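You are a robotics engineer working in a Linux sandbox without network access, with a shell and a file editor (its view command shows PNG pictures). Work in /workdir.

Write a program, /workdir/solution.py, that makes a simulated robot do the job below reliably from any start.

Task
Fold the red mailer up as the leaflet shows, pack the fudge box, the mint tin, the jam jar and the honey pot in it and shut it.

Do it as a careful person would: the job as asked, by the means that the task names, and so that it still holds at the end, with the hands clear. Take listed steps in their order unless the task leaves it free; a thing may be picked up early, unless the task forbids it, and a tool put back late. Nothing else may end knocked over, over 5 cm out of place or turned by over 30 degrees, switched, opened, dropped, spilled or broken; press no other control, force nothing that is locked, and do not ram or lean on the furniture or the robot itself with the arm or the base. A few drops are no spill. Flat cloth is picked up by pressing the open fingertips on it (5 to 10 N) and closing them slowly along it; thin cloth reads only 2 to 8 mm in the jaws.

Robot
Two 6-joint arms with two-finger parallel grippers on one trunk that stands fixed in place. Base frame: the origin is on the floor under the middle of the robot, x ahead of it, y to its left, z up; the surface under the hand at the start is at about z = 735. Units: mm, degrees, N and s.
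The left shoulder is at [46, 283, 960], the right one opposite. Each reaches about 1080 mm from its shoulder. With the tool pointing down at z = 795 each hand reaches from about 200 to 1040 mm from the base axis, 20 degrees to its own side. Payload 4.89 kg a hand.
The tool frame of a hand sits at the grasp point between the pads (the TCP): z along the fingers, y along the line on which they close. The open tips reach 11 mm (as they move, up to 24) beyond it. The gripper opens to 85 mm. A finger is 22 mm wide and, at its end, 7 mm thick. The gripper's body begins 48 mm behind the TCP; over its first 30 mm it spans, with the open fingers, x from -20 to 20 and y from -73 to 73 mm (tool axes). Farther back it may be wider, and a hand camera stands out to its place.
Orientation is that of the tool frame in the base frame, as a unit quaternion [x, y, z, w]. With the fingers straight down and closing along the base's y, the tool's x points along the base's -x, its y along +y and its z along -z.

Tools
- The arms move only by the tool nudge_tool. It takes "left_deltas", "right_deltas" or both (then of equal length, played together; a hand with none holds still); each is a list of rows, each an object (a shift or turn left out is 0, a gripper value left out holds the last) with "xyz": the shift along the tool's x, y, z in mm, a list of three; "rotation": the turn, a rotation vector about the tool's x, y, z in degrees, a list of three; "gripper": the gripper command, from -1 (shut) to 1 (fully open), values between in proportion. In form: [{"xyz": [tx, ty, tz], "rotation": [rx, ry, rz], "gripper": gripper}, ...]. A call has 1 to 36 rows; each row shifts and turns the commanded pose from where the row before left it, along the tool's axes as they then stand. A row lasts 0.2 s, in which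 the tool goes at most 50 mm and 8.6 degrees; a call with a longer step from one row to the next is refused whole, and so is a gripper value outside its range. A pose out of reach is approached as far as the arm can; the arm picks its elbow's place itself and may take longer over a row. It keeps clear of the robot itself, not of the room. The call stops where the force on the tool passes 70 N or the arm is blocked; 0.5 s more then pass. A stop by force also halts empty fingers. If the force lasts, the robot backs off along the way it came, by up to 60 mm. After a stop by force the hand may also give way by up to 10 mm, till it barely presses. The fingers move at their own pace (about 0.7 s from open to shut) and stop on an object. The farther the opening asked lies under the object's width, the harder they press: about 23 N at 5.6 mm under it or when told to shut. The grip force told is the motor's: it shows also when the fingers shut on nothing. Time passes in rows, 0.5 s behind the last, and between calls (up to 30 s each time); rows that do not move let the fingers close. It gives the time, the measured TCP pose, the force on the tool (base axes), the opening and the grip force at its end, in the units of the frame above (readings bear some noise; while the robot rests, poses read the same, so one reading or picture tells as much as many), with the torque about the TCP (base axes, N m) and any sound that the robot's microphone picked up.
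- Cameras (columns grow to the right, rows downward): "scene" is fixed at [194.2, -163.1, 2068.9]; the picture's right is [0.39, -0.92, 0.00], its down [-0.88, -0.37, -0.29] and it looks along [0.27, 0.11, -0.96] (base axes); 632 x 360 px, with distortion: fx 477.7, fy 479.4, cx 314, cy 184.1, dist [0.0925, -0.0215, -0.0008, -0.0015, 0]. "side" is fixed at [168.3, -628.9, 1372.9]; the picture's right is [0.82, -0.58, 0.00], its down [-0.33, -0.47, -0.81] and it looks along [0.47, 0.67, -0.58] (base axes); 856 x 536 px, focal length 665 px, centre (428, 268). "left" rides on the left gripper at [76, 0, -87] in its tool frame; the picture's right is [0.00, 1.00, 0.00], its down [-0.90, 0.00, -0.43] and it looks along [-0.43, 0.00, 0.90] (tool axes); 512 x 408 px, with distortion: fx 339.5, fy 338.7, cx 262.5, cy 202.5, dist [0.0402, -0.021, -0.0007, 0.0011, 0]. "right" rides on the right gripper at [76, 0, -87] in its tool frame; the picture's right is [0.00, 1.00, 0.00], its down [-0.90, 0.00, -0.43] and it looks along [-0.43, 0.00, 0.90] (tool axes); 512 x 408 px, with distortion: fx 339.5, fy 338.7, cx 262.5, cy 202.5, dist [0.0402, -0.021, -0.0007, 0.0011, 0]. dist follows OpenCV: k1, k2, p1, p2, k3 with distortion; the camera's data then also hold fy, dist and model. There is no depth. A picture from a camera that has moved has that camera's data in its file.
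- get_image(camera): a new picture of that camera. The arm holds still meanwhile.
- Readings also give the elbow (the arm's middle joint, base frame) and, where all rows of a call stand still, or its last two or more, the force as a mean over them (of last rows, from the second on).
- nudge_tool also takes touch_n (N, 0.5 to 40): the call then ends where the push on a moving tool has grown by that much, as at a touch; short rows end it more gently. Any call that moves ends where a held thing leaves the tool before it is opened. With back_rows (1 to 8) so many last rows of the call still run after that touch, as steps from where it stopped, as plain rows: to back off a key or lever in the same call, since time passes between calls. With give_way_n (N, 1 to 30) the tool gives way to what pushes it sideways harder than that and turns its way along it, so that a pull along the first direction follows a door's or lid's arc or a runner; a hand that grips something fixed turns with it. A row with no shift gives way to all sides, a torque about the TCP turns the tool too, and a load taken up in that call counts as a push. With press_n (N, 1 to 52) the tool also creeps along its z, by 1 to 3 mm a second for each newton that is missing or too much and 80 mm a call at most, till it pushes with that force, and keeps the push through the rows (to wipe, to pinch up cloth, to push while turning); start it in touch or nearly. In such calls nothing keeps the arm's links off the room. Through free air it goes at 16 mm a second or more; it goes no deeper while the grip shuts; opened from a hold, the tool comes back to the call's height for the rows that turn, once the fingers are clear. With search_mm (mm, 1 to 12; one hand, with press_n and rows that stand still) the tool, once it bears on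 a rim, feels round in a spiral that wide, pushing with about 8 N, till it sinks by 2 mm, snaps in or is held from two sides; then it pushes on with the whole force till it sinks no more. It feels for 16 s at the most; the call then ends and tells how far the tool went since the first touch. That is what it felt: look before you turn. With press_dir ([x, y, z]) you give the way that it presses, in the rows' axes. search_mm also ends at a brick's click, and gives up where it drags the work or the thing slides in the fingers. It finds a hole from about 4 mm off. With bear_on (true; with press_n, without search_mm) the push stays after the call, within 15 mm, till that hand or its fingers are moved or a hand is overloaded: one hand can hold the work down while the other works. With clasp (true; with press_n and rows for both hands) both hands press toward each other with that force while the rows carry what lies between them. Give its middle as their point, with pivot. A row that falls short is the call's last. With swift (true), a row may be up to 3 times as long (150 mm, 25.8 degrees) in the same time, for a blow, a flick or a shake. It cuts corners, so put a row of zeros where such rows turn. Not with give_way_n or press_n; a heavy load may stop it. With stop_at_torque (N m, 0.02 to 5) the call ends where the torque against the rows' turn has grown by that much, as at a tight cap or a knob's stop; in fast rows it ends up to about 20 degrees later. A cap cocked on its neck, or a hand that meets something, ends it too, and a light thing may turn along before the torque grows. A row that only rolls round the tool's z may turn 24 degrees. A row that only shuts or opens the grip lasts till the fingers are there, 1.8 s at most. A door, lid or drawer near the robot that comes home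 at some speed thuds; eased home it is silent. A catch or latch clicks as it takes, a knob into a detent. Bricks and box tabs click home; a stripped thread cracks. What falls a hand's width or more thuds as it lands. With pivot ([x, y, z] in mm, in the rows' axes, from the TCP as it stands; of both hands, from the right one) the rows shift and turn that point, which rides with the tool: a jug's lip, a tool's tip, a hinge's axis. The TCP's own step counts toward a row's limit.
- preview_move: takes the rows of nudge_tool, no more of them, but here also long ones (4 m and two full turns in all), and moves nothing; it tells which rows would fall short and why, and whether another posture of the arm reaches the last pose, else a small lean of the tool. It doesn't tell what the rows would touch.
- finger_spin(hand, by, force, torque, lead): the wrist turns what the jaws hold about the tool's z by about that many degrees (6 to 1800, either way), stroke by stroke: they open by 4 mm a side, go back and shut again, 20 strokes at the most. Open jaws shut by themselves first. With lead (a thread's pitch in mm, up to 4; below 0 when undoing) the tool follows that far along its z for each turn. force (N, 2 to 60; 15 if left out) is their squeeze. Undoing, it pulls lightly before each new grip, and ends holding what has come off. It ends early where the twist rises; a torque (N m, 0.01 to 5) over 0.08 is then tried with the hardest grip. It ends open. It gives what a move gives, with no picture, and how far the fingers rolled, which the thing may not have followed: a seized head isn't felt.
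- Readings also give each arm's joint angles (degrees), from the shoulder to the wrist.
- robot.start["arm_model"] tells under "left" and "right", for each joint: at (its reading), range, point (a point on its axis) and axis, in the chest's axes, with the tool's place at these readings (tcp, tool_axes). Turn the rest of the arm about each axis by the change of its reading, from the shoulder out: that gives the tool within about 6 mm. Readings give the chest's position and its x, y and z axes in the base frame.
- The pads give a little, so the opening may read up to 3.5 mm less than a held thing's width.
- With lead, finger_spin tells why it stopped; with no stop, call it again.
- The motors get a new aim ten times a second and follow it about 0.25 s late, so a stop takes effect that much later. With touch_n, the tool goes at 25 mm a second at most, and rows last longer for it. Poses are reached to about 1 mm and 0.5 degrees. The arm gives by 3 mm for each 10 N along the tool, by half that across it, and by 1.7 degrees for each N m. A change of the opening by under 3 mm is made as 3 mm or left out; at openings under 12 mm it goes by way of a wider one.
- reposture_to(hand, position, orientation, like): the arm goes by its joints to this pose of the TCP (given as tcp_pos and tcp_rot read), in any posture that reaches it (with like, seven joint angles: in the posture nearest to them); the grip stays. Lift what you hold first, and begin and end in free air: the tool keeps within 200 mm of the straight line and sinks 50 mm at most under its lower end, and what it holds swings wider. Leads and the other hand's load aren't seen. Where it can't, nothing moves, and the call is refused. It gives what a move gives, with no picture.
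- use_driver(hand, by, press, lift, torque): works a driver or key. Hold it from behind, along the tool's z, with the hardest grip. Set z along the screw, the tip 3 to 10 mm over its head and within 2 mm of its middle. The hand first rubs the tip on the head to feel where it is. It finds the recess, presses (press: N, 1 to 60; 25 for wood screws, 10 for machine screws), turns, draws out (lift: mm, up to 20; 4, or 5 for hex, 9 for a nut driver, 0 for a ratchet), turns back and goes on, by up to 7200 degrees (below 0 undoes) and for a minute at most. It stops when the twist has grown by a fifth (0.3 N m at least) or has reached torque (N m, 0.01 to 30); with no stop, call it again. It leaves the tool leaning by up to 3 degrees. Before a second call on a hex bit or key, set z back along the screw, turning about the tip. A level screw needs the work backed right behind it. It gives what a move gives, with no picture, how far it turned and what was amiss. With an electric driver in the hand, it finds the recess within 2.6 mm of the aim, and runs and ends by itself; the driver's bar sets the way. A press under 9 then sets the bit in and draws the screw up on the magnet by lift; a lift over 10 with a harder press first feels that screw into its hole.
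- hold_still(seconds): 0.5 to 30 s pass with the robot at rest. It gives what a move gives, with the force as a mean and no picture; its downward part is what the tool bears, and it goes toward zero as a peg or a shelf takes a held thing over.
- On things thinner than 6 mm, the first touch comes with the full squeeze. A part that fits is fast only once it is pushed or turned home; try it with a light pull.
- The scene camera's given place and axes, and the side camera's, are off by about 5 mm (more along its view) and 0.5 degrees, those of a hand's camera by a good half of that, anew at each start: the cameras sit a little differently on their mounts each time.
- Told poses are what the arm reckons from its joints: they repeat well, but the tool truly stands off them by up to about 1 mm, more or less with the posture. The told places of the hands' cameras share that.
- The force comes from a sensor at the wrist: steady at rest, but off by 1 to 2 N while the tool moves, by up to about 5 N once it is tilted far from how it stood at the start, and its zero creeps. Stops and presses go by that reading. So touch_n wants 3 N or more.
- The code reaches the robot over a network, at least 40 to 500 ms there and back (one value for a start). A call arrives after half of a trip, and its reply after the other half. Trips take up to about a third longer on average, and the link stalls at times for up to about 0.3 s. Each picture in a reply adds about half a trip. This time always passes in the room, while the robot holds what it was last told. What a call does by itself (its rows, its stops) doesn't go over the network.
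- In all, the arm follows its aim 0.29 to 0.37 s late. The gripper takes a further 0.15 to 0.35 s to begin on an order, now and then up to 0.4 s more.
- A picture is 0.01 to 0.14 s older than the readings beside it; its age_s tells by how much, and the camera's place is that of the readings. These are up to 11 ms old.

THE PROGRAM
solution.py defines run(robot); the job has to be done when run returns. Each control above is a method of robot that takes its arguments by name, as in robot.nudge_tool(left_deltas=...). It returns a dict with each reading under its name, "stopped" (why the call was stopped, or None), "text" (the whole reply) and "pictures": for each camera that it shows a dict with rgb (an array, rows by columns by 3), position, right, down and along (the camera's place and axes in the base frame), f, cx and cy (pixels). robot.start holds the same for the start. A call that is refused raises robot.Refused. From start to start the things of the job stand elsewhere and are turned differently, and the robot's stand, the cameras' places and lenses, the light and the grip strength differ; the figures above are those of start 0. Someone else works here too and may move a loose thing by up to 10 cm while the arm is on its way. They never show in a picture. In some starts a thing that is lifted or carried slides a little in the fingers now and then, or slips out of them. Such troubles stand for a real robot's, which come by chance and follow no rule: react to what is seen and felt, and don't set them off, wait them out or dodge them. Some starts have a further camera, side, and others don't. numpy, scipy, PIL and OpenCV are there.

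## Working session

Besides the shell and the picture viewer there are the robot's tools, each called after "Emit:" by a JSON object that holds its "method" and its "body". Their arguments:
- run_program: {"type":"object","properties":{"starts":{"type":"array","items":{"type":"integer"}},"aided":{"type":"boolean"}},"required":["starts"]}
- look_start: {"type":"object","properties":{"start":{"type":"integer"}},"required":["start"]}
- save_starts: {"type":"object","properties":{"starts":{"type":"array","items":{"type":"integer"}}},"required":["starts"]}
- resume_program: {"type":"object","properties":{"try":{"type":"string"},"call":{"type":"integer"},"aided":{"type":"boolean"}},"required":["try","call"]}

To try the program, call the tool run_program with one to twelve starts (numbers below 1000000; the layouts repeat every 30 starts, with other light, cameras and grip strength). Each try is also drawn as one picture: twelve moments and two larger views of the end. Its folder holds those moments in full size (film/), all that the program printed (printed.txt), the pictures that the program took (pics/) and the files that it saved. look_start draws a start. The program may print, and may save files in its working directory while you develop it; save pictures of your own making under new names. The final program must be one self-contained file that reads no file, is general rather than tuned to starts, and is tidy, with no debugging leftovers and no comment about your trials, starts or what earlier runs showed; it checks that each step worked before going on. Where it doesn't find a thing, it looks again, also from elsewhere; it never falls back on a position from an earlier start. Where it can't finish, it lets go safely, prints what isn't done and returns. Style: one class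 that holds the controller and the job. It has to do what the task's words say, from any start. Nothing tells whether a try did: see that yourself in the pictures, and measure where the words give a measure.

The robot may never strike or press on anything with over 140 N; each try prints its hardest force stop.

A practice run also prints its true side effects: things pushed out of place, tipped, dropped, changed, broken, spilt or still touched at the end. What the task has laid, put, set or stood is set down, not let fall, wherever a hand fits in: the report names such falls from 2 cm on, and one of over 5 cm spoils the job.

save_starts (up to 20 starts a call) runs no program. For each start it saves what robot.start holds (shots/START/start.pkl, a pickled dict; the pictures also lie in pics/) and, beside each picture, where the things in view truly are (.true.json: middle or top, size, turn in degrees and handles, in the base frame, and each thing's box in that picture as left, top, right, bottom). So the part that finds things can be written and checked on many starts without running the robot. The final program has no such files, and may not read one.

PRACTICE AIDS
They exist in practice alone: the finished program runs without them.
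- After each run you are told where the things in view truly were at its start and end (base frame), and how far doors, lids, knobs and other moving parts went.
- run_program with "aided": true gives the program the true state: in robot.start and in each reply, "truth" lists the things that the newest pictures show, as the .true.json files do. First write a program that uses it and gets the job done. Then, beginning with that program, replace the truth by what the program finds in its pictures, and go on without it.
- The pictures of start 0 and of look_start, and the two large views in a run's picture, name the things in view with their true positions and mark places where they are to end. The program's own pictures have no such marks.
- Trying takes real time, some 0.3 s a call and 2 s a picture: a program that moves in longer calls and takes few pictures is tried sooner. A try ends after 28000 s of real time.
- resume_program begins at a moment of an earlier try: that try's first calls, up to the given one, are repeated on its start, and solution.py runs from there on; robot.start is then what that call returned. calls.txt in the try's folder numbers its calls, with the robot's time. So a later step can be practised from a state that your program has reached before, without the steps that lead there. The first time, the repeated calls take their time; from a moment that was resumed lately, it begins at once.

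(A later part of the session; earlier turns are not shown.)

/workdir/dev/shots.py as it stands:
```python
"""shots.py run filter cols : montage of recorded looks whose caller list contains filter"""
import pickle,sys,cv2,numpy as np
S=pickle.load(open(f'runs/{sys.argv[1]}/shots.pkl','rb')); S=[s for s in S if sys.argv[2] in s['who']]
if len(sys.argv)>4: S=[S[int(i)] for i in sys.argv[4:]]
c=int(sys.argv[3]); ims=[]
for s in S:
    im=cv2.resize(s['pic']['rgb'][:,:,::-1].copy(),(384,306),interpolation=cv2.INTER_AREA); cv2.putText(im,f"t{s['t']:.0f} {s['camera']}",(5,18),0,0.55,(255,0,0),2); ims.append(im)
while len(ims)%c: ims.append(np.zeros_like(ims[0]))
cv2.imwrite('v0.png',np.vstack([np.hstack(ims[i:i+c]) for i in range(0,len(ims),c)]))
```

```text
truly, at the end (base frame, mm): red mailer middle [505.0, -54.0, 736.0], turned -87.0 degrees; fudge box middle [481.0, -71.0, 749.0], turned -87.0 degrees; red mailer inside top [509.0, -54.0, 738.0], turned -87.0 degrees; mint tin middle [536.0, -27.0, 750.0], turned 65.0 degrees; jam jar middle [534.0, -86.0, 756.0], turned -179.0 degrees; honey pot middle [478.0, -8.0, 756.0], turned -115.0 degrees; red mailer left wall top middle [500.0, 41.0, 800.0], turned to 84.2 degrees (shut 90.0, open 0.0); red mailer right wall top middle [510.0, -149.0, 800.0], turned to 83.9 degrees (shut 90.0, open 0.0); red mailer left outer wall middle [500.0, 45.0, 768.0], turned to 89.6 degrees (shut 90.0, open 0.0); red mailer left inner wall middle [501.0, 37.0, 769.0], turned to 95.1 degrees (shut 90.0, open 0.0); red mailer left back ear middle [534.0, 43.0, 766.0], turned to 89.6 degrees (shut 90.0, open 0.0); red mailer left lid wing middle [502.0, 33.0, 774.0], turned to 91.2 degrees (shut 90.0, open 0.0); red mailer left front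 ear middle [466.0, 39.0, 767.0], turned to 89.5 degrees (shut 90.0, open 0.0); red mailer right outer wall middle [510.0, -152.0, 768.0], turned to 89.6 degrees (shut 90.0, open 0.0); red mailer right front ear middle [476.0, -150.0, 767.0], turned to 89.9 degrees (shut 90.0, open 0.0); red mailer right inner wall middle [510.0, -145.0, 769.0], turned to 95.4 degrees (shut 90.0, open 0.0)
truly, parts that move: red mailer left lid wing turns from 90 (shut) to 0 (open) degrees: 0 at the start, -1.7 to 157.7 on the way, 91.2 at the end; red mailer right front ear turns from 90 (shut) to 0 (open) degrees: -0 at the start, -33.9 to 168.8 on the way, 89.9 at the end; red mailer front wall turns from 90 (shut) to 0 (open) degrees: 0 at the start, 0 to 150 on the way, 89.4 at the end; red mailer left back ear turns from 90 (shut) to 0 (open) degrees: 0 at the start, -43 to 164.2 on the way, 89.6 at the end; red mailer tuck flap turns from 90 (shut) to 0 (open) degrees: -0 at the start, -23.4 to 108.3 on the way, 88.1 at the end; red mailer lid turns from 90 (shut) to 0 (open) degrees: -0 at the start, -19.1 to 91.5 on the way, 91.5 at the end; red mailer back wall turns from 90 (shut) to 0 (open) degrees: -0 at the start, -0.1 to 152.3 on the way, 90.7 at the end; red mailer left front ear turns from 90 (shut) to 0 (open) degrees: -0 at the start, -33.9 to 169.7 on the way, 89.5 at the end

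start 62: the program ran to its end; ended at 815 s after 358 calls; force stops 0; side effects: none; picture: runs/063_start62/film.png
truly, at the start (base frame, mm): red mailer middle [613.0, 68.0, 736.0], turned -81.0 degrees; fudge box middle [650.0, -288.0, 746.0], turned 8.0 degrees; red mailer inside top [617.0, 69.0, 738.0], turned -81.0 degrees; mint tin middle [505.0, -169.0, 747.0], turned -34.0 degrees; jam jar middle [618.0, 381.0, 753.0], turned 127.0 degrees; honey pot middle [487.0, 344.0, 753.0], turned 47.0 degrees; red mailer right front ear middle [542.0, -67.0, 736.0], turned to -0.0 degrees (shut 90.0, open 0.0); red mailer right wall top middle [639.0, -95.0, 736.0], turned to 0.0 degrees (shut 90.0, open 0.0); red mailer right inner wall middle [644.0, -129.0, 736.0], turned to 0.0 degrees (shut 90.0, open 0.0); red mailer right outer wall middle [634.0, -60.0, 736.0], turned to 0.0 degrees (shut 90.0, open 0.0); red mailer front wall middle [522.0, 54.0, 736.0], turned to 0.0 degrees (shut 90.0, open 0.0); red mailer right back ear middle [723.0, -39.0, 736.0], turned to 0.0 degrees (shut 90.0, open 0.0); red mailer left inner wall middle [583.0, 265.0, 736.0], turned to 0.0 degrees (shut 90.0, open 0.0); red mailer back wall middle [706.0, 83.0, 736.0], turned to -0.0 degrees (shut 90.0, open 0.0); red mailer left wall top middle [588.0, 231.0, 736.0], turned to 0.0 degrees (shut 90.0, open 0.0); red mailer left back ear middle [685.0, 203.0, 736.0], turned to 0.0 degrees (shut 90.0, open 0.0)
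truly, at the end (base frame, mm): red mailer middle [553.0, -25.0, 736.0], turned -91.0 degrees; fudge box middle [525.0, -40.0, 749.0], turned 88.0 degrees; red mailer inside top [557.0, -25.0, 738.0], turned -91.0 degrees; mint tin middle [583.0, 1.0, 750.0], turned 10.0 degrees; jam jar middle [583.0, -61.0, 756.0], turned 126.0 degrees; honey pot middle [531.0, 21.0, 756.0], turned 45.0 degrees; red mailer left wall top middle [555.0, 70.0, 800.0], turned to 88.6 degrees (shut 90.0, open 0.0); red mailer right wall top middle [551.0, -121.0, 800.0], turned to 83.3 degrees (shut 90.0, open 0.0); red mailer left outer wall middle [555.0, 73.0, 768.0], turned to 89.6 degrees (shut 90.0, open 0.0); red mailer left front ear middle [521.0, 70.0, 767.0], turned to 89.5 degrees (shut 90.0, open 0.0); red mailer right outer wall middle [551.0, -124.0, 768.0], turned to 89.6 degrees (shut 90.0, open 0.0); red mailer left inner wall middle [555.0, 66.0, 769.0], turned to 90.7 degrees (shut 90.0, open 0.0); red mailer left lid wing middle [555.0, 59.0, 774.0], turned to 95.2 degrees (shut 90.0, open 0.0); red mailer right front ear middle [517.0, -120.0, 767.0], turned to 89.8 degrees (shut 90.0, open 0.0); red mailer right inner wall middle [551.0, -117.0, 769.0], turned to 96.0 degrees (shut 90.0, open 0.0); red mailer left back ear middle [589.0, 69.0, 766.0], turned to 89.6 degrees (shut 90.0, open 0.0)
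truly, parts that move: red mailer right front ear turns from 90 (shut) to 0 (open) degrees: -0 at the start, -28.7 to 166.2 on the way, 89.8 at the end; red mailer right wall top turns from 90 (shut) to 0 (open) degrees: 0 at the start, 0 to 85.1 on the way, 83.3 at the end; red mailer right inner wall turns from 90 (shut) to 0 (open) degrees: 0 at the start, -0.1 to 139 on the way, 96 at the end; red mailer right outer wall turns from 90 (shut) to 0 (open) degrees: 0 at the start, -0.1 to 90.5 on the way, 89.6 at the end; red mailer front wall turns from 90 (shut) to 0 (open) degrees: 0 at the start, 0 to 148.7 on the way, 89.2 at the end; red mailer right back ear turns from 90 (shut) to 0 (open) degrees: 0 at the start, -41.3 to 166.6 on the way, 89.9 at the end; red mailer left inner wall turns from 90 (shut) to 0 (open) degrees: 0 at the start, 0 to 138.2 on the way, 90.7 at the end; red mailer back wall turns from 90 (shut) to 0 (open) degrees: -0 at the start, -0.1 to 151.8 on the way, 91.1 at the end

start 72: the program ran to its end; ended at 828 s after 349 calls; force stops 0; side effects: none; picture: runs/063_start72/film.png
truly, at the start (base frame, mm): red mailer middle [547.0, -91.0, 736.0], turned -13.0 degrees; fudge box middle [581.0, -454.0, 746.0], turned -105.0 degrees; red mailer inside top [548.0, -87.0, 738.0], turned -13.0 degrees; mint tin middle [729.0, -276.0, 747.0], turned -95.0 degrees; jam jar middle [701.0, 261.0, 753.0], turned -151.0 degrees; honey pot middle [554.0, 241.0, 753.0], turned 88.0 degrees; red mailer front wall middle [527.0, -182.0, 736.0], turned to 0.0 degrees (shut 90.0, open 0.0); red mailer right front ear middle [646.0, -207.0, 736.0], turned to -0.0 degrees (shut 90.0, open 0.0); red mailer tuck flap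 middle [606.0, 175.0, 736.0], turned to -0.0 degrees (shut 90.0, open 0.0); red mailer left front ear middle [407.0, -154.0, 736.0], turned to -0.0 degrees (shut 90.0, open 0.0); red mailer lid middle [587.0, 89.0, 736.0], turned to -0.0 degrees (shut 90.0, open 0.0); red mailer right lid wing middle [695.0, 66.0, 736.0], turned to 0.0 degrees (shut 90.0, open 0.0); red mailer right outer wall middle [674.0, -119.0, 736.0], turned to 0.0 degrees (shut 90.0, open 0.0); red mailer left lid wing middle [479.0, 114.0, 736.0], turned to 0.0 degrees (shut 90.0, open 0.0); red mailer right wall top middle [708.0, -127.0, 736.0], turned to 0.0 degrees (shut 90.0, open 0.0); red mailer left outer wall middle [420.0, -63.0, 736.0], turned to -0.0 degrees (shut 90.0, open 0.0)
truly, at the end (base frame, mm): red mailer middle [498.0, -17.0, 736.0], turned -92.0 degrees; fudge box middle [470.0, -32.0, 749.0], turned -92.0 degrees; red mailer inside top [502.0, -17.0, 738.0], turned -92.0 degrees; mint tin middle [528.0, 8.0, 750.0], turned -97.0 degrees; jam jar middle [525.0, -51.0, 756.0], turned -153.0 degrees; honey pot middle [475.0, 29.0, 756.0], turned 86.0 degrees; red mailer right wall top middle [495.0, -112.0, 799.0], turned to 92.3 degrees (shut 90.0, open 0.0); red mailer left wall top middle [501.0, 78.0, 800.0], turned to 87.5 degrees (shut 90.0, open 0.0); red mailer right outer wall middle [495.0, -116.0, 768.0], turned to 89.6 degrees (shut 90.0, open 0.0); red mailer left outer wall middle [501.0, 81.0, 768.0], turned to 89.6 degrees (shut 90.0, open 0.0); red mailer left front ear middle [466.0, 79.0, 767.0], turned to 89.5 degrees (shut 90.0, open 0.0); red mailer right front ear middle [460.0, -111.0, 767.0], turned to 89.5 degrees (shut 90.0, open 0.0);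 red mailer right inner wall middle [495.0, -109.0, 768.0], turned to 87.0 degrees (shut 90.0, open 0.0); red mailer right lid wing middle [495.0, -103.0, 774.0], turned to 93.6 degrees (shut 90.0, open 0.0); red mailer left inner wall middle [501.0, 74.0, 769.0], turned to 91.8 degrees (shut 90.0, open 0.0); red mailer right back ear middle [528.0, -113.0, 766.0], turned to 89.6 degrees (shut 90.0, open 0.0)
truly, parts that move: red mailer front wall turns from 90 (shut) to 0 (open) degrees: 0 at the start, 0 to 149.4 on the way, 89.3 at the end; red mailer right front ear turns from 90 (shut) to 0 (open) degrees: -0 at the start, -31.5 to 170.3 on the way, 89.5 at the end; red mailer tuck flap turns from 90 (shut) to 0 (open) degrees: -0 at the start, -22.7 to 110.1 on the way, 88.5 at the end; red mailer left front ear turns from 90 (shut) to 0 (open) degrees: -0 at the start, -31.5 to 169.8 on the way, 89.5 at the end; red mailer lid turns from 90 (shut) to 0 (open) degrees: -0 at the start, -19.9 to 91.1 on the way, 91.1 at the end; red mailer right lid wing turns from 90 (shut) to 0 (open) degrees: 0 at the start, 0 to 160.1 on the way, 93.6 at the end; red mailer right outer wall turns from 90 (shut) to 0 (open) degrees: 0 at the start, 0 to 90.5 on the way, 89.6 at the end; red mailer left lid wing turns from 90 (shut) to 0 (open) degrees: 0 at the start, -1.6 to 158.2 on the way, 91.7 at the end

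start 75: the program ran to its end; ended at 891 s after 367 calls; force stops 0; side effects: none; picture: runs/063_start75/film.png
truly, at the start (base frame, mm): red mailer middle [468.0, -28.0, 736.0], turned -119.0 degrees; fudge box middle [649.0, -363.0, 746.0], turned -164.0 degrees; red mailer inside top [472.0, -30.0, 738.0], turned -119.0 degrees; mint tin middle [644.0, -280.0, 747.0], turned 149.0 degrees; jam jar middle [423.0, 309.0, 753.0], turned 35.0 degrees; honey pot middle [624.0, 281.0, 753.0], turned -24.0 degrees; red mailer left inner wall middle [564.0, 146.0, 736.0], turned to 0.0 degrees (shut 90.0, open 0.0); red mailer left wall top middle [548.0, 116.0, 736.0], turned to 0.0 degrees (shut 90.0, open 0.0); red mailer left back ear middle [608.0, 34.0, 736.0], turned to 0.0 degrees (shut 90.0, open 0.0); red mailer left outer wall middle [531.0, 85.0, 736.0], turned to 0.0 degrees (shut 90.0, open 0.0); red mailer right lid wing middle [577.0, -215.0, 736.0], turned to 0.0 degrees (shut 90.0, open 0.0); red mailer left lid wing middle [684.0, -21.0, 736.0], turned to 0.0 degrees (shut 90.0, open 0.0); leaflet middle [930.0, 17.0, 868.0], turned -85.0 degrees; red mailer tuck flap middle [707.0, -160.0, 736.0], turned to -0.0 degrees (shut 90.0, open 0.0); red mailer left front ear middle [447.0, 123.0, 736.0], turned to -0.0 degrees (shut 90.0, open 0.0); red mailer lid middle [630.0, -118.0, 736.0], turned to -0.0 degrees (shut 90.0, open 0.0)
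truly, at the end (base frame, mm): red mailer middle [517.0, 3.0, 736.0], turned -91.0 degrees; fudge box middle [490.0, -14.0, 749.0], turned -91.0 degrees; red mailer inside top [521.0, 3.0, 738.0], turned -91.0 degrees; mint tin middle [546.0, 27.0, 750.0], turned 148.0 degrees; jam jar middle [548.0, -33.0, 756.0], turned -26.0 degrees; honey pot middle [493.0, 48.0, 756.0], turned -28.0 degrees; red mailer left wall top middle [519.0, 98.0, 800.0], turned to 83.8 degrees (shut 90.0, open 0.0); red mailer right wall top middle [515.0, -92.0, 800.0], turned to 86.8 degrees (shut 90.0, open 0.0); red mailer left outer wall middle [519.0, 102.0, 768.0], turned to 89.6 degrees (shut 90.0, open 0.0); red mailer left front ear middle [484.0, 99.0, 767.0], turned to 89.5 degrees (shut 90.0, open 0.0); red mailer right outer wall middle [514.0, -95.0, 768.0], turned to 89.6 degrees (shut 90.0, open 0.0); red mailer left inner wall middle [519.0, 94.0, 769.0], turned to 95.5 degrees (shut 90.0, open 0.0); red mailer left lid wing middle [519.0, 89.0, 774.0], turned to 92.8 degrees (shut 90.0, open 0.0); red mailer right front ear middle [480.0, -91.0, 767.0], turned to 89.6 degrees (shut 90.0, open 0.0); red mailer left back ear middle [552.0, 97.0, 766.0], turned to 89.6 degrees (shut 90.0, open 0.0); red mailer right inner wall middle [515.0, -88.0, 769.0], turned to 92.5 degrees (shut 90.0, open 0.0)
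truly, parts that move: red mailer left inner wall turns from 90 (shut) to 0 (open) degrees: 0 at the start, 0 to 139 on the way, 95.5 at the end; red mailer left wall top turns from 90 (shut) to 0 (open) degrees: 0 at the start, -0.6 to 85.9 on the way, 83.8 at the end; red mailer left back ear turns from 90 (shut) to 0 (open) degrees: 0 at the start, -43.6 to 165.5 on the way, 89.6 at the end; red mailer left outer wall turns from 90 (shut) to 0 (open) degrees: 0 at the start, -2.3 to 90.6 on the way, 89.6 at the end; red mailer right lid wing turns from 90 (shut) to 0 (open) degrees: 0 at the start, 0 to 159.6 on the way, 92.6 at the end; red mailer left lid wing turns from 90 (shut) to 0 (open) degrees: 0 at the start, -1.7 to 159.9 on the way, 92.8 at the end; red mailer tuck flap turns from 90 (shut) to 0 (open) degrees: -0 at the start, -22.4 to 109.9 on the way, 88.1 at the end; red mailer left front ear turns from 90 (shut) to 0 (open) degrees: -0 at the start, -29.6 to 167.8 on the way, 89.5 at the end

start 79: the program ran to its end; ended at 785 s after 347 calls; force stops 0; side effects: none; picture: runs/063_start79/film.png
truly, at the start (base frame, mm): red mailer middle [710.0, -22.0, 736.0], turned -18.0 degrees; fudge box middle [613.0, -210.0, 746.0], turned -46.0 degrees; red mailer inside top [711.0, -18.0, 738.0], turned -18.0 degrees; mint tin middle [621.0, -400.0, 747.0], turned -156.0 degrees; jam jar middle [515.0, 185.0, 753.0], turned 122.0 degrees; honey pot middle [528.0, 480.0, 753.0], turned -130.0 degrees; red mailer left lid wing middle [662.0, 189.0, 736.0], turned to 0.0 degrees (shut 90.0, open 0.0); red mailer left back ear middle [622.0, 103.0, 736.0], turned to 0.0 degrees (shut 90.0, open 0.0); red mailer front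 wall middle [681.0, -110.0, 736.0], turned to 0.0 degrees (shut 90.0, open 0.0); red mailer lid middle [767.0, 154.0, 736.0], turned to -0.0 degrees (shut 90.0, open 0.0); red mailer right front ear middle [798.0, -147.0, 736.0], turned to -0.0 degrees (shut 90.0, open 0.0); red mailer left front ear middle [565.0, -71.0, 736.0], turned to -0.0 degrees (shut 90.0, open 0.0); red mailer tuck flap middle [794.0, 237.0, 736.0], turned to -0.0 degrees (shut 90.0, open 0.0); red mailer left wall top middle [553.0, 29.0, 736.0], turned to 0.0 degrees (shut 90.0, open 0.0); red mailer left inner wall middle [521.0, 40.0, 736.0], turned to 0.0 degrees (shut 90.0, open 0.0); red mailer left outer wall middle [586.0, 18.0, 736.0], turned to 0.0 degrees (shut 90.0, open 0.0)
truly, at the end (base frame, mm): red mailer middle [532.0, -32.0, 736.0], turned -94.0 degrees; fudge box middle [507.0, -45.0, 749.0], turned -95.0 degrees; red mailer inside top [535.0, -32.0, 738.0], turned -94.0 degrees; mint tin middle [563.0, -7.0, 750.0], turned -160.0 degrees; jam jar middle [558.0, -69.0, 756.0], turned 117.0 degrees; honey pot middle [511.0, 15.0, 756.0], turned -135.0 degrees; red mailer right wall top middle [524.0, -127.0, 800.0], turned to 87.2 degrees (shut 90.0, open 0.0); red mailer left wall top middle [539.0, 63.0, 800.0], turned to 87.1 degrees (shut 90.0, open 0.0); red mailer right outer wall middle [524.0, -130.0, 768.0], turned to 89.6 degrees (shut 90.0, open 0.0); red mailer left outer wall middle [539.0, 67.0, 768.0], turned to 89.6 degrees (shut 90.0, open 0.0); red mailer left front ear middle [504.0, 66.0, 767.0], turned to 89.5 degrees (shut 90.0, open 0.0); red mailer right inner wall middle [525.0, -123.0, 769.0], turned to 92.1 degrees (shut 90.0, open 0.0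); red mailer left inner wall middle [538.0, 59.0, 769.0], turned to 92.3 degrees (shut 90.0, open 0.0); red mailer right back ear middle [558.0, -129.0, 766.0], turned to 89.8 degrees (shut 90.0, open 0.0); red mailer left lid wing middle [538.0, 54.0, 774.0], turned to 92.4 degrees (shut 90.0, open 0.0); red mailer right lid wing middle [525.0, -117.0, 774.0], turned to 92.7 degrees (shut 90.0, open 0.0)
truly, parts that move: red mailer left lid wing turns from 90 (shut) to 0 (open) degrees: 0 at the start, -1.7 to 159.8 on the way, 92.4 at the end; red mailer left back ear turns from 90 (shut) to 0 (open) degrees: 0 at the start, -44.8 to 165.8 on the way, 89.5 at the end; red mailer front wall turns from 90 (shut) to 0 (open) degrees: 0 at the start, 0 to 150.2 on the way, 89.3 at the end; red mailer lid turns from 90 (shut) to 0 (open) degrees: -0 at the start, -19.5 to 91.2 on the way, 91.2 at the end; red mailer right front ear turns from 90 (shut) to 0 (open) degrees: -0 at the start, -34.4 to 169 on the way, 89.8 at the end; red mailer left front ear turns from 90 (shut) to 0 (open) degrees: -0 at the start, -34.4 to 167.9 on the way, 89.5 at the end; red mailer tuck flap turns from 90 (shut) to 0 (open) degrees: -0 at the start, -23 to 109.2 on the way, 88.4 at the end; red mailer left wall top turns from 90 (shut) to 0 (open) degrees: 0 at the start, -0.7 to 90 on the way, 87.1 at the end

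start 82: the program ran to its end; ended at 1018 s after 393 calls; force stops 0; side effects: none; picture: runs/063_start82/film.png
truly, at the start (base frame, mm): red mailer middle [678.0, -37.0, 736.0], turned -73.0 degrees; fudge box middle [613.0, -371.0, 746.0], turned 151.0 degrees; red mailer inside top [682.0, -36.0, 738.0], turned -73.0 degrees; mint tin middle [731.0, -385.0, 747.0], turned 73.0 degrees; jam jar middle [787.0, 156.0, 753.0], turned -70.0 degrees; honey pot middle [603.0, 346.0, 753.0], turned -138.0 degrees; red mailer left inner wall middle [621.0, 153.0, 736.0], turned to 0.0 degrees (shut 90.0, open 0.0); red mailer left front ear middle [555.0, 53.0, 736.0], turned to -0.0 degrees (shut 90.0, open 0.0); red mailer left wall top middle [631.0, 121.0, 736.0], turned to 0.0 degrees (shut 90.0, open 0.0); red mailer left outer wall middle [641.0, 87.0, 736.0], turned to 0.0 degrees (shut 90.0, open 0.0); red mailer right inner wall middle [736.0, -228.0, 736.0], turned to 0.0 degrees (shut 90.0, open 0.0); red mailer right front ear middle [626.0, -181.0, 736.0], turned to -0.0 degrees (shut 90.0, open 0.0); red mailer right wall top middle [726.0, -195.0, 736.0], turned to 0.0 degrees (shut 90.0, open 0.0); red mailer right outer wall middle [716.0, -162.0, 736.0], turned to 0.0 degrees (shut 90.0, open 0.0); red mailer left back ear middle [731.0, 106.0, 736.0], turned to 0.0 degrees (shut 90.0, open 0.0); red mailer front wall middle [589.0, -64.0, 736.0], turned to 0.0 degrees (shut 90.0, open 0.0)
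truly, at the end (base frame, mm): red mailer middle [600.0, -45.0, 736.0], turned -97.0 degrees; fudge box middle [569.0, -57.0, 749.0], turned 82.0 degrees; red mailer inside top [604.0, -45.0, 738.0], turned -97.0 degrees; mint tin middle [631.0, -23.0, 750.0], turned 65.0 degrees; jam jar middle [625.0, -85.0, 756.0], turned -77.0 degrees; honey pot middle [581.0, 4.0, 756.0], turned -143.0 degrees; red mailer left wall top middle [611.0, 50.0, 800.0], turned to 85.1 degrees (shut 90.0, open 0.0); red mailer right wall top middle [588.0, -139.0, 800.0], turned to 81.6 degrees (shut 90.0, open 0.0); red mailer left front ear middle [577.0, 54.0, 767.0], turned to 89.5 degrees (shut 90.0, open 0.0); red mailer left outer wall middle [612.0, 53.0, 768.0], turned to 89.6 degrees (shut 90.0, open 0.0); red mailer left lid wing middle [611.0, 42.0, 774.0], turned to 89.1 degrees (shut 90.0, open 0.0); red mailer left inner wall middle [611.0, 46.0, 769.0], turned to 94.2 degrees (shut 90.0, open 0.0); red mailer right outer wall middle [587.0, -142.0, 768.0], turned to 89.6 degrees (shut 90.0, open 0.0); red mailer right back ear middle [621.0, -143.0, 766.0], turned to 89.9 degrees (shut 90.0, open 0.0); red mailer right inner wall middle [588.0, -135.0, 769.0], turned to 97.6 degrees (shut 90.0, open 0.0); red mailer left back ear middle [645.0, 45.0, 766.0], turned to 89.6 degrees (shut 90.0, open 0.0)
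truly, parts that move: red mailer left inner wall turns from 90 (shut) to 0 (open) degrees: 0 at the start, 0 to 138.2 on the way, 94.2 at the end; red mailer left front ear turns from 90 (shut) to 0 (open) degrees: -0 at the start, -24.8 to 169.4 on the way, 89.5 at the end; red mailer left wall top turns from 90 (shut) to 0 (open) degrees: 0 at the start, -0.6 to 87.4 on the way, 85.1 at the end; red mailer left outer wall turns from 90 (shut) to 0 (open) degrees: 0 at the start, -0.9 to 90.6 on the way, 89.6 at the end; red mailer right inner wall turns from 90 (shut) to 0 (open) degrees: 0 at the start, 0 to 138.9 on the way, 97.6 at the end; red mailer right front ear turns from 90 (shut) to 0 (open) degrees: -0 at the start, -24.8 to 169.1 on the way, 90 at the end; red mailer right wall top turns from 90 (shut) to 0 (open) degrees: 0 at the start, 0 to 86.6 on the way, 81.6 at the end; red mailer right outer wall turns from 90 (shut) to 0 (open) degrees: 0 at the start, -0.1 to 90.5 on the way, 89.6 at the end

start 84: the program ran to its end; ended at 850 s after 367 calls; force stops 0; side effects: none; picture: runs/063_start84/film.png
truly, at the start (base frame, mm): red mailer middle [632.0, -33.0, 736.0], turned -106.0 degrees; fudge box middle [790.0, -281.0, 746.0], turned -128.0 degrees; red mailer inside top [636.0, -35.0, 738.0], turned -106.0 degrees; mint tin middle [729.0, -393.0, 747.0], turned -12.0 degrees; jam jar middle [522.0, 284.0, 753.0], turned -61.0 degrees; honey pot middle [605.0, 282.0, 753.0], turned 97.0 degrees; red mailer right inner wall middle [576.0, -225.0, 736.0], turned to 0.0 degrees (shut 90.0, open 0.0); red mailer right wall top middle [586.0, -192.0, 736.0], turned to 0.0 degrees (shut 90.0, open 0.0); red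 mailer right outer wall middle [596.0, -158.0, 736.0], turned to 0.0 degrees (shut 90.0, open 0.0); red mailer left front ear middle [578.0, 110.0, 736.0], turned to -0.0 degrees (shut 90.0, open 0.0); red mailer left wall top middle [678.0, 125.0, 736.0], turned to 0.0 degrees (shut 90.0, open 0.0); red mailer right front ear middle [510.0, -125.0, 736.0], turned to -0.0 degrees (shut 90.0, open 0.0); red mailer left inner wall middle [688.0, 158.0, 736.0], turned to 0.0 degrees (shut 90.0, open 0.0); red mailer left outer wall middle [669.0, 91.0, 736.0], turned to 0.0 degrees (shut 90.0, open 0.0); red mailer right back ear middle [686.0, -177.0, 736.0], turned to 0.0 degrees (shut 90.0, open 0.0); red mailer front wall middle [543.0, -7.0, 736.0], turned to 0.0 degrees (shut 90.0, open 0.0)
truly, at the end (base frame, mm): red mailer middle [583.0, -57.0, 736.0], turned -92.0 degrees; fudge box middle [557.0, -72.0, 749.0], turned -92.0 degrees; red mailer inside top [587.0, -57.0, 738.0], turned -92.0 degrees; mint tin middle [610.0, -33.0, 750.0], turned -13.0 degrees; jam jar middle [613.0, -93.0, 756.0], turned -63.0 degrees; honey pot middle [560.0, -12.0, 756.0], turned 95.0 degrees; red mailer left wall top middle [586.0, 38.0, 800.0], turned to 87.9 degrees (shut 90.0, open 0.0); red mailer right wall top middle [581.0, -152.0, 800.0], turned to 88.0 degrees (shut 90.0, open 0.0); red mailer left outer wall middle [586.0, 42.0, 768.0], turned to 89.6 degrees (shut 90.0, open 0.0); red mailer right outer wall middle [581.0, -155.0, 768.0], turned to 89.6 degrees (shut 90.0, open 0.0); red mailer left front ear middle [551.0, 39.0, 767.0], turned to 89.5 degrees (shut 90.0, open 0.0); red mailer left inner wall middle [586.0, 34.0, 769.0], turned to 91.4 degrees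 (shut 90.0, open 0.0); red mailer left lid wing middle [586.0, 29.0, 774.0], turned to 92.9 degrees (shut 90.0, open 0.0); red mailer right front ear middle [546.0, -151.0, 767.0], turned to 89.7 degrees (shut 90.0, open 0.0); red mailer right inner wall middle [581.0, -148.0, 769.0], turned to 91.3 degrees (shut 90.0, open 0.0); red mailer right lid wing middle [581.0, -143.0, 774.0], turned to 92.5 degrees (shut 90.0, open 0.0)
truly, parts that move: red mailer right inner wall turns from 90 (shut) to 0 (open) degrees: 0 at the start, 0 to 138.7 on the way, 91.3 at the end; red mailer right wall top turns from 90 (shut) to 0 (open) degrees: 0 at the start, 0 to 89.9 on the way, 88 at the end; red mailer right outer wall turns from 90 (shut) to 0 (open) degrees: 0 at the start, -0.1 to 90.5 on the way, 89.6 at the end; red mailer left front ear turns from 90 (shut) to 0 (open) degrees: -0 at the start, -37.1 to 169.9 on the way, 89.5 at the end; red mailer left wall top turns from 90 (shut) to 0 (open) degrees: 0 at the start, -0.7 to 90.1 on the way, 87.9 at the end; red mailer right front ear turns from 90 (shut) to 0 (open) degrees: -0 at the start, -37.1 to 169.4 on the way, 89.7 at the end; red mailer left inner wall turns from 90 (shut) to 0 (open) degrees: 0 at the start, -0.1 to 137.4 on the way, 91.4 at the end; red mailer left outer wall turns from 90 (shut) to 0 (open) degrees: 0 at the start, -0.9 to 90.5 on the way, 89.6 at the end
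```

```bash
cd /workdir; for d in $(ls -dv runs/063_start*); do echo "## $d"; grep -E '^(!!|>>)|stop:|free_place|table' $d/mylog.txt | cut -c1-190; done
```

```text
## runs/063_start62
   table 436.0 684.0 528.0 {'jam ': [619.0, 378.0], 'fudg': [652.0, -289.0], 'mint': [505.0, -170.0], 'hone': [488.0, 341.0]}
>> The mailer is folded, packed and shut.
## runs/063_start64
   table 336.0 586.0 514.0 {'mint': [690.0, -382.0], 'hone': [533.0, 310.0], 'fudg': [476.0, -446.0], 'jam ': [432.0, 236.0]}
>> The mailer is folded, packed and shut.
## runs/063_start72
   table 384.0 585.0 516.0 {'mint': [730.0, -276.0], 'jam ': [701.0, 261.0], 'hone': [553.0, 243.0], 'fudg': [581.0, -454.0]}
>> The mailer is folded, packed and shut.
## runs/063_start75
   table 335.0 634.0 486.0 {'mint': [644.0, -281.0], 'hone': [623.0, 280.0], 'fudg': [649.0, -364.0], 'jam ': [421.0, 307.0]}
>> The mailer is folded, packed and shut.
## runs/063_start77
   table 333.0 634.0 500.0 {'hone': [471.0, 333.0], 'jam ': [397.0, 225.0], 'fudg': [399.0, -291.0], 'mint': [447.0, -459.0]}
>> The mailer is folded, packed and shut.
## runs/063_start79
   table 436.0 685.0 502.0 {'mint': [622.0, -401.0], 'fudg': [613.0, -211.0], 'jam ': [516.0, 185.0], 'hone': [529.0, 481.0]}
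>> The mailer is folded, packed and shut.
## runs/063_start81
   table 382.0 534.0 522.0 {'mint': [567.0, -407.0], 'hone': [535.0, 182.0], 'fudg': [490.0, -489.0], 'jam ': [425.0, 145.0]}
>> The mailer is folded, packed and shut.
## runs/063_start82
   table 482.0 582.0 530.0 {'jam ': [787.0, 155.0], 'fudg': [612.0, -373.0], 'mint': [730.0, -387.0], 'hone': [602.0, 344.0]}
   stop: pick pick stopped in row 2 (left hand): the held thing left the tool; the commanded pose is now the measured one
>> The mailer is folded, packed and shut.
## runs/063_start84
   table 482.0 634.0 460.0 {'fudg': [791.0, -282.0], 'mint': [729.0, -394.0], 'hone': [603.0, 281.0], 'jam ': [520.0, 283.0]}
>> The mailer is folded, packed and shut.
## runs/063_start85
   table 287.0 535.0 498.0 {'mint': [495.0, -323.0], 'fudg': [613.0, -439.0], 'jam ': [362.0, 160.0], 'hone': [411.0, 335.0]}
!! joints right [  7.6 -27.5   0.  152.7 125.1  89.8 -68.6]
!! c133 fold_front_wall > raise_edge
>> Backing off: stopped in row 7 (right hand): the force on the tool passed its limit at 70 N (the readings are from after the stop); the commanded pose is now the measured one
!! joints right [ -6.3 -38.7   0.  156.3 118.   90.  -61.8]
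!! c144 fold_front_wall > raise_edge
>> Backing off: stopped in row 7 (right hand): the force on the tool passed its limit at 100 N (the readings are from after the stop); the commanded pose is now the measured one
>> Stopped: the card did not stay folded. Not done: folding up the back and front walls; folding the ears in; rolling the side walls; packing the treats; shutting the lid.
## runs/063_start86
   table 482.0 684.0 504.0 {'jam ': [827.0, 284.0], 'hone': [694.0, 441.0], 'fudg': [805.0, -178.0], 'mint': [698.0, -155.0]}
>> The mailer is folded, packed and shut.
## runs/063_start88
   table 334.0 534.0 524.0 {'hone': [583.0, 139.0], 'mint': [623.0, -448.0], 'fudg': [449.0, -344.0], 'jam ': [403.0, 91.0]}
>> The mailer is folded, packed and shut.
```

```bash
cd /workdir && cut -c1-210 runs/063_start85/mylog.txt | tail -16; grep -n "" runs/063_start85/moves.txt | sed -n '/fold_back_wall box/,$p' | cut -c1-250 | head -32
```

```text
   t79 c45 picked jam jar [362.4 160.  180. ] true [363.0, 159.0, 753.0] yaw 0 w 38.4
   t100 c58 picked mint tin [ 495.8 -323.7  180. ] true [496.0, -323.0, 747.0] yaw 0 w 48.4
== t112 c66 blank box[ 425.1  -85.9 -103.8] err[-0.9  1.1  0.2] tilt0 [248 236]/[249 236] 
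== t128 c75 blank box[392.7 -65.7 -90.5] err[-1.3  0.3  0.5] tilt0 [238 238]/[238 239] 
== t206 c104 inspect:fold_back_wall box[392.1 -65.8 -90.5] err[-0.9  0.2  0.5] tilt0 [210 219]/[222 224] BW=94 TUCK=5/4 rBE=-35/-34 lBE=-34/-34
== t263 c128 inspect:fold_front_wall box[ 416.1 -139.4 -104. ] err[-0.9  0.6  0. ] tilt0 [147 240]/[161 242] BW=94/94 TUCK=4/4 rBE=-34/-34 lBE=-34
!! joints right [  7.6 -27.5   0.  152.7 125.1  89.8 -68.6]
!! c133 fold_front_wall > raise_edge
>> Backing off: stopped in row 7 (right hand): the force on the tool passed its limit at 70 N (the readings are from after the stop); the commanded pose is now the measured one
== t293 c139 inspect:fold_front_wall box[ 439.7 -251.3 -124.7] err[-0.3  0.7  0.3] tilt0 [186 226]/[188 227] BW=94/93 TUCK=5/4 rBE=-35/-34 lBE=-34
!! joints right [ -6.3 -38.7   0.  156.3 118.   90.  -61.8]
!! c144 fold_front_wall > raise_edge
>> Backing off: stopped in row 7 (right hand): the force on the tool passed its limit at 100 N (the readings are from after the stop); the commanded pose is now the measured one
== t323 c150 inspect:fold_front_wall box[ 419.9 -349.4 -141.1] err[-1.1  0.6 -0.1] tilt0 [209 221]/[210 221] BW=94/93 TUCK=4/4 rBE=-35/-34 lBE=-34/-34
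>> Stopped: the card did not stay folded. Not done: folding up the back and front walls; folding the ears in; rolling the side walls; packing the treats; shutting the lid.
real 612 robot 332
83:== t206 c104 inspect:fold_back_wall box[392.1 -65.8 -90.5] err[-0.9  0.2  0.5] tilt0 [210 219]/[222 224] BW=94 TUCK=5/4 rBE=-35/-34 lBE=-34/-34
84:c105 fold_front_wall t210.9 R tip[210.5 -10.5 149.9] e[0.5 -0.4 -0.1] F[0.5 0.5 0.1] w39.6 L tip[210.1 -10. 150.4] e[0.1 0.1 0.3] F[-1.6 -0.1 -1.9] w40.4 
85:c106 hold t213.9 L tip[27.6 -10.4 11.6] e[-0.5 -0.4 0.4] F[-1. -1.3 -0.6] w62.4 
86:c107 hold t215.8 L tip[27.3 -9.7 7.3] e[-0. 0. 0.] F[-2.3 -5.8 41. ] w64.3 
87:c108 fold_front_wall t217.9 R tip[151. -120.8 109.7] e[0.9 -0.8 -0.3] F[-0.2 0.8 -0.2] w0.0 
88:c109 raise_edge t220.1 R tip[24.4 -140.2 -15. ] e[0.3 -0.7 -0. ] F[-0.4 0.9 0.2] w0.0 
89:c110 raise_edge t221.0 R tip[24.3 -136.3 -14. ] e[0.3 -0.8 0.5] F[0.2 0.2 -0.1] w0.0 
90:c111 raise_edge t222.9 R tip[24.7 -120.6 -14.5] e[0. 0. 0.] F[-1.9 -20.3  3.2] w0.0 
91:c112 raise_edge t226.4 R tip[25.1 -79.3 38.7] e[0.4 5.7 0.2] F[-0.  0.4 0.1] w0.0 
92:c113 fold_front_wall t227.8 R tip[24. -119.9  11.6] e[-0.1 5.5 -0.4] F[-0.2 0.6 -0.1] w0.0 
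93:c115 lift_off t230.1 L tip[72.4 -10.3 96.3] e[0.5 -0.7 -0.3] F[-2.2 -1.3 -1.2] w60.8 
94:c116 hold t232.0 L tip[195.1 -5.6 11.1] e[0.1 -0.6 -0.4] F[-2.2 -0.9 -0.4] w70.0 
95:c117 hold t234.6 L tip[195.1 -4.6  5. ] e[-0. 0. 0.] F[-2.3 -4.1 27.1] w70.0 
96:c119 crease t243.6 R tip[24.3 -26.2 10. ] e[0.2 0.4 -0. ] F[-0.4 1. -0.7] w0.0 
97:c121 crease t252.7 R tip[23.7 -36.1 40.9] e[-0.3 0.2 0.3] F[-0.2 0.8 -0.6] w0.0 
98:c122 fold_front_wall t254.6 R tip[24.1 -80.5 46.9] e[-0. -0.5 -0.3] F[-0.1 0.8 -0.6] w0.0 
99:c123 fold_front_wall t257.2 R tip[210.3 -10. 150. ] e[0.3 0. 0. ] F[-0.1 0.3 0.2] w40.0 
100:c125 let_go t261.0 L tip[210.4 -10.1 150.3] e[0.4 -0.1 0.2] F[-0.9 -0.5 -0.2] w40.4 
101:c126 look t263.4 R tip[188.7 -13. 357.8] e[0.6 0.4 0.1] F[0.1 -0.1 0.3] w85.2 L tip[188.4 -17.7 358. ] e[0.2 -1.1 0.3] F[-0.9 -1. -1. ] w85.2 
102:== t263 c128 inspect:fold_front_wall box[ 416.1 -139.4 -104. ] err[-0.9  0.6  0. ] tilt0 [147 240]/[161 242] BW=94/94 TUCK=4/4 rBE=-34/-34 lBE=-34
103:c129 fold_front_wall t269.9 R tip[209.7 -9.1 149.5] e[-0.3 1. -0.5] F[0. 0.6 0.2] w40.0 L tip[210.1 -10.4 150.1] e[0.1 -0.3 0.1] F[-0.6 0. -0.8] w40.0 
104:c130 hold t272.9 L tip[27.6 -10.3 11.7] e[-0.4 -0.4 0.6] F[-2.6 -1.8 -0.4] w61.9 
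105:c131 hold t275.5 L tip[27.6 -6.9 5.7] e[-0. 0. 0.] F[-4.8 -1. 41.4] w66.0 
106:!! joints right [  7.6 -27.5   0.  152.7 125.1  89.8 -68.6]
107:c132 fold_front_wall t277.8 R tip[150.7 -119.8 109.9] e[0.7 0.2 -0.1] F[-0.4 0.5 -0.4] w0.0 
108:!! c133 fold_front_wall > raise_edge
109:>> Backing off: stopped in row 7 (right hand): the force on the tool passed its limit at 70 N (the readings are from after the stop); the commanded pose is now the measured one
110:c134 back_off t283.4 R tip[23.8 -139.  38.4] e[-0.4 0.4 -0.7] F[0.3 0.7 -1.1] w12.0 L tip[50.4 -6.6 47.4] e[-0.  0.2 -1.2] F[-2.1 -1.7 -0.5] w75.1 stops so far: 1, the hardest at 70 N
111:c135 back_off t285.8 R tip[23.8 -138.9 249.2] e[-0.5 0.5 -1.3] F[-0.6 0.8 -0.4] w12.0 L tip[50.7 -5.5 261.4] e[0.3 1.4 -0.7] F[-2.6 -1.1 -1.2] w75.1 stops so far: 1, the hardest at 70 N
112:c136 back_off t289.7 R tip[189.  86. 404.6] e[-1.5 0.4 -1.1] F[-0.5 -0.1 0. ] w85.2 L tip[478.9 -78.8 405.1] e[-0.2 2.1 -0.6] F[-0.4 -0.8 0. ] w85.2 stops so far: 1, the hardest at 70 N
113:c137 look t293.1 R tip[180.8 31.4 356.9] e[-1.8 1. -0.8] F[-0.1 0.2 0.5] w85.2 L tip[182.2 -60.7 357.9] e[-0.5 -0.3 0.2] F[-0.9 0.1 -0.7] w85.2 stops so far: 1, the hardest at 70 N
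114:== t293 c139 inspect:fold_front_wall box[ 439.7 -251.3 -124.7] err[-0.3  0.7  0.3] tilt0 [186 226]/[188 227] BW=94/93 TUCK=5/4 rBE=-35/-34 lBE=-34
```

```bash
cd /workdir && for r in 063_start85 063_start64 063_start77 061_start55; do echo $r; grep -B12 "inspect:fold_back_wall" runs/$r/moves.txt | grep -E "crease|fold_back_wall t" | head -5| cut -c1-150; done; grep -h "inspect:fold_back_wall\|inspect:fold_front_wall" runs/06[13]_*/mylog.txt | sed 's/.*inspect:fold_//; s/err.*\] [^ ]*\]//; s/tilt.*\]//' | cut -c1-120 | paste - - | awk '{print}' | cut -c1-200
```

```text
063_start85
c93 fold_back_wall t177.1 R tip[30.4 251.4 131.9] e[0.4 1.5 1.9] F[1. 4.1 5. ] w0.0 
c94 fold_back_wall t182.7 R tip[30.1 41.7 39.7] e[0. -0.9 -2.9] F[-0.5 0.8 2.1] w0.0 
c95 crease t185.2 R tip[29.8 29.7 25.4] e[-0.3 3.4 12.1] F[4.2 4.5 37.7] w0.0 
c97 crease t193.1 R tip[30.6 31.4 31.8] e[0.5 -1.8 -3.2] F[-0.8 -0.2 0.2] w0.0 
c98 fold_back_wall t197.2 R tip[29.8 110.8 200.9] e[-0.3 -2.8 -2.6] F[-0.4 -0.8 -0.5] w0.0 
063_start64
c89 fold_back_wall t196.3 R tip[30.8 251.1 131.4] e[0.9 1.1 1.4] F[0.7 2.4 3.7] w0.0 
c90 fold_back_wall t202.0 R tip[30.3 42.5 43.5] e[0.3 -0.  0.9] F[0.2 1.1 2.8] w0.0 
c91 crease t204.8 R tip[29. 29.4 26.2] e[-0.9 3.3 12.9] F[1.6 3.3 30.7] w0.0 
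c93 crease t213.2 R tip[30.2 32.8 35.4] e[0.2 -0.5 0.4] F[1. 0. 1.] w0.0 
c94 fold_back_wall t217.5 R tip[30.6 113.6 203.2] e[0.6 0.1 -0.4] F[-0.3 -0.3 -0.3] w0.0 
063_start77
c95 fold_back_wall t200.4 R tip[29.8 250.6 130.7] e[-0.2 0.5 0.7] F[-0.1 1.3 0.1] w0.0 
c96 fold_back_wall t206.1 R tip[29.5 43.2 43.4] e[-0.4 0.7 0.8] F[0. 2.3 2.8] w0.0 
c97 crease t208.8 R tip[28.7 29.8 25.6] e[-1.2 3.7 12.3] F[1.9 4.1 29.4] w0.0 
c99 crease t218.0 R tip[29.2 33.5 35.2] e[-0.7 0.2 0.2] F[0.3 0.9 0.8] w0.0 
c100 fold_back_wall t222.3 R tip[29.9 113.3 203.9] e[-0.1 -0.3 0.4] F[-1.1 -0.4 -0.8] w0.0 
061_start55
c94 fold_back_wall t200.1 R tip[30. 250.9 130.5] e[-0.1 0.9 0.5] F[1.1 -0.9 0.5] w0.0 
c95 fold_back_wall t205.9 R tip[29.7 44.4 44. ] e[-0.3 1.8 1.4] F[0.8 0.8 2.9] w0.0 
c96 crease t208.6 R tip[28.7 30.3 25.4] e[-1.3 4.2 12.1] F[1.7 4.1 31.6] w0.0 
c98 crease t216.9 R tip[29.5 34.2 35. ] e[-0.5 1.  0. ] F[1.1 0.6 0.4] w0.0 
c99 fold_back_wall t221.3 R tip[30. 113.3 203.5] e[-0. -0.3 -0. ] F[0.6 -0.3 0.5] w0.0 
back_wall box[531.2 -21.8 -90.1] err[ 0.2  0.2 -0.1]  BW=89 TUCK=3/4 rBE=-20/-19 lBE=-19/-19	front_wall box[541.6 -20.6 -88.4] err[ 0.6  0.4 -0.4]  FW=87 BW=87 TUCK=3/4 rFE=-13/-14 rBE=-5/-19 lFE=-15/
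back_wall box[570.8 -52.  -89. ] err[-1.2  0.   0. ]  BW=89 TUCK=4/4 rBE=-21/-20 lBE=-21/-20	front_wall box[581.1 -50.2 -86.9] err[-0.9 -0.2  0.1]  FW=87 BW=88 TUCK=3/4 rFE=-11/-12 rBE=-5/-20 lFE=-13/
back_wall box[531.  -25.  -91.4] err[-1.  -1.  -0.4]  BW=88 TUCK=4/4 rBE=-17/-17 lBE=-17/-17	front_wall box[540.8 -23.8 -89.7] err[-0.2 -0.8  0.3]  FW=87 BW=86 TUCK=3/4 rFE=11/-13 rBE=-2/-16 lFE=-14/-
back_wall box[490.5  -0.7 -91.9] err[0.5 0.3 0.1]  BW=91 TUCK=4/4 rBE=-28/-26 lBE=-27/-26	front_wall box[499.3   0.4 -90.2] err[ 0.3  0.4 -0.2]  FW=88 BW=89 TUCK=4/4 rFE=-13/-13 rBE=-27/-26 lFE=11/-13
back_wall box[439.7   4.1 -90.3] err[-0.3  1.1 -0.3]  BW=90 TUCK=4/4 rBE=-22/-22 lBE=-22/-22	front_wall box[449.8   5.3 -88.7] err[-0.2  1.3  0.3]  FW=87 BW=88 TUCK=4/4 rFE=-13/-13 rBE=-13/-22 lFE=-13
back_wall box[396.4  -0.7 -90.6] err[1.4 0.3 0.4]  BW=90 TUCK=4/4 rBE=-22/-21 lBE=-22/-21	front_wall box[407.    0.5 -88.9] err[1.  0.5 0.1]  FW=88 BW=88 TUCK=3/4 rFE=11/-16 rBE=-16/-21 lFE=-17/-16 lB
back_wall box[444.1   0.4 -90.6] err[ 1.1 -0.6  0.4]  BW=89 TUCK=4/4 rBE=-19/-19 lBE=-19/-19	front_wall box[455.2   1.7 -88.8] err[ 1.2 -0.3  0.2]  FW=87 BW=87 TUCK=3/4 rFE=11/-13 rBE=-2/-19 lFE=-14/-
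back_wall box[572.6 -55.5 -91.2] err[ 0.6  0.5 -0.2]  BW=89 TUCK=3/4 rBE=-20/-19 lBE=-20/-19	front_wall box[583.7 -53.9 -89.4] err[ 0.7  1.1 -0.4]  FW=87 BW=87 TUCK=3/4 rFE=10/-12 rBE=-3/-19 lFE=-13/-
back_wall box[536.8 -23.6 -89.7] err[ 0.8 -0.6  0.3]  BW=89 TUCK=3/4 rBE=-18/-18 lBE=-18/-18	front_wall box[549.3 -22.7 -87.7] err[ 1.3 -0.7  0.3]  FW=87 BW=87 TUCK=3/4 rFE=-12/-12 rBE=-18/-18 lFE=-12
back_wall box[441.1 -13.7 -90.3] err[-0.9  0.3 -0.3]  BW=91 TUCK=4/4 rBE=-25/-24 lBE=-25/-24	front_wall box[450.  -12.3 -88.6] err[-0.   0.7  0.4]  FW=89 BW=88 TUCK=4/4 rFE=-15/-15 rBE=-24/-24 lFE=-16
back_wall box[486.3 -16.  -89.9] err[-0.7  1.   0.1]  BW=90 TUCK=4/4 rBE=-23/-22 lBE=-23/-22	front_wall box[494.8 -15.3 -88.3] err[-0.2  0.7 -0.3]  FW=88 BW=88 TUCK=4/4 rFE=-13/-13 rBE=-23/-22 lFE=-14
back_wall box[442.1  -1.8 -90.2] err[ 0.1 -0.8 -0.2]  BW=89 TUCK=4/4 rBE=-20/-19 lBE=-20/-19	front_wall box[453.3  -0.4 -88. ] err[ 0.3 -0.4  0. ]  FW=87 BW=87 TUCK=3/4 rFE=-13/-12 rBE=-19/-19 lFE=-13
back_wall box[438.   -1.8 -89.1] err[-0.  -0.8 -0.1]  BW=89 TUCK=3/4 rBE=-21/-20 lBE=-20/-20	front_wall box[447.7  -0.7 -87.4] err[-0.3 -0.7 -0.4]  FW=88 BW=86 TUCK=3/4 rFE=-12/-12 rBE=-21/-20 lFE=-13
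back_wall box[533.  -23.5 -89.9] err[0.  0.5 0.1]  BW=89 TUCK=4/4 rBE=-20/-20 lBE=-20/-20	front_wall box[542.5 -22.1 -87.8] err[ 0.5 -0.1  0.2]  FW=88 BW=88 TUCK=3/4 rFE=-14/-14 rBE=-20/-20 lFE=-15/-1
back_wall box[491.  -62.5 -89.2] err[-1.  -0.5 -0.2]  BW=89 TUCK=4/4 rBE=-20/-19 lBE=-19/-19	front_wall box[498.6 -61.6 -87.7] err[-1.4 -0.6  0.3]  FW=89 BW=88 TUCK=4/4 rFE=-16/-16 rBE=-20/-19 lFE=-17
back_wall box[570.4 -55.5 -88.6] err[-1.6 -0.5  0.4]  BW=89 TUCK=4/4 rBE=-19/-18 lBE=-19/-18	front_wall box[583.3 -53.7 -85.8] err[-1.7 -0.7  0.2]  FW=87 BW=87 TUCK=3/4 rFE=-9/-10 rBE=-19/-18 lFE=-10/
back_wall box[568.8 -55.7 -90.6] err[-0.2 -0.7  0.4]  BW=89 TUCK=3/4 rBE=-19/-18 lBE=-18/-18	front_wall box[576.9 -55.  -88.8] err[-1.1 -1.   0.2]  FW=88 BW=87 TUCK=3/4 rFE=-16/-15 rBE=-18/-18 lFE=-16
back_wall box[392.1 -65.8 -90.5] err[-0.9  0.2  0.5]  BW=94 TUCK=5/4 rBE=-35/-34 lBE=-34/-34	front_wall box[ 416.1 -139.4 -104. ] err[-0.9  0.6  0. ]  BW=94/94 TUCK=4/4 rBE=-34/-34 lBE=-34
front_wall box[ 439.7 -251.3 -124.7] err[-0.3  0.7  0.3]  BW=94/93 TUCK=5/4 rBE=-35/-34 lBE=-34	front_wall box[ 419.9 -349.4 -141.1] err[-1.1  0.6 -0.1]  BW=94/93 TUCK=4/4 rBE=-35/-34 lBE=-34/-34
back_wall box[571.4 -53.6 -89.6] err[ 0.4 -0.6  0.4]  BW=89 TUCK=4/4 rBE=-19/-18 lBE=-19/-18	front_wall box[582.  -51.8 -87.6] err[-0.   0.2  0.4]  FW=88 BW=88 TUCK=4/4 rFE=-13/-13 rBE=-19/-18 lFE=-14
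back_wall box[439.  -62.8 -90. ] err[-1.   1.2  0. ]  BW=89 TUCK=3/4 rBE=-19/-19 lBE=-19/-19	front_wall box[448.5 -62.  -88.2] err[-1.5  1.  -0.2]  FW=88 BW=87 TUCK=3/4 rFE=-15/-14 rBE=-19/-19 lFE=-15
```

```bash
cd /workdir && python3 dev/shots.py 063_start85 inspect 4 0 1 2 3; ls runs/063_start85/film
```

```text
00_0s.png
01_20s.png
02_51s.png
03_72s.png
04_88s.png
05_105s.png
06_136s.png
07_163s.png
08_193s.png
09_228s.png
10_286s.png
11_332s.png
```

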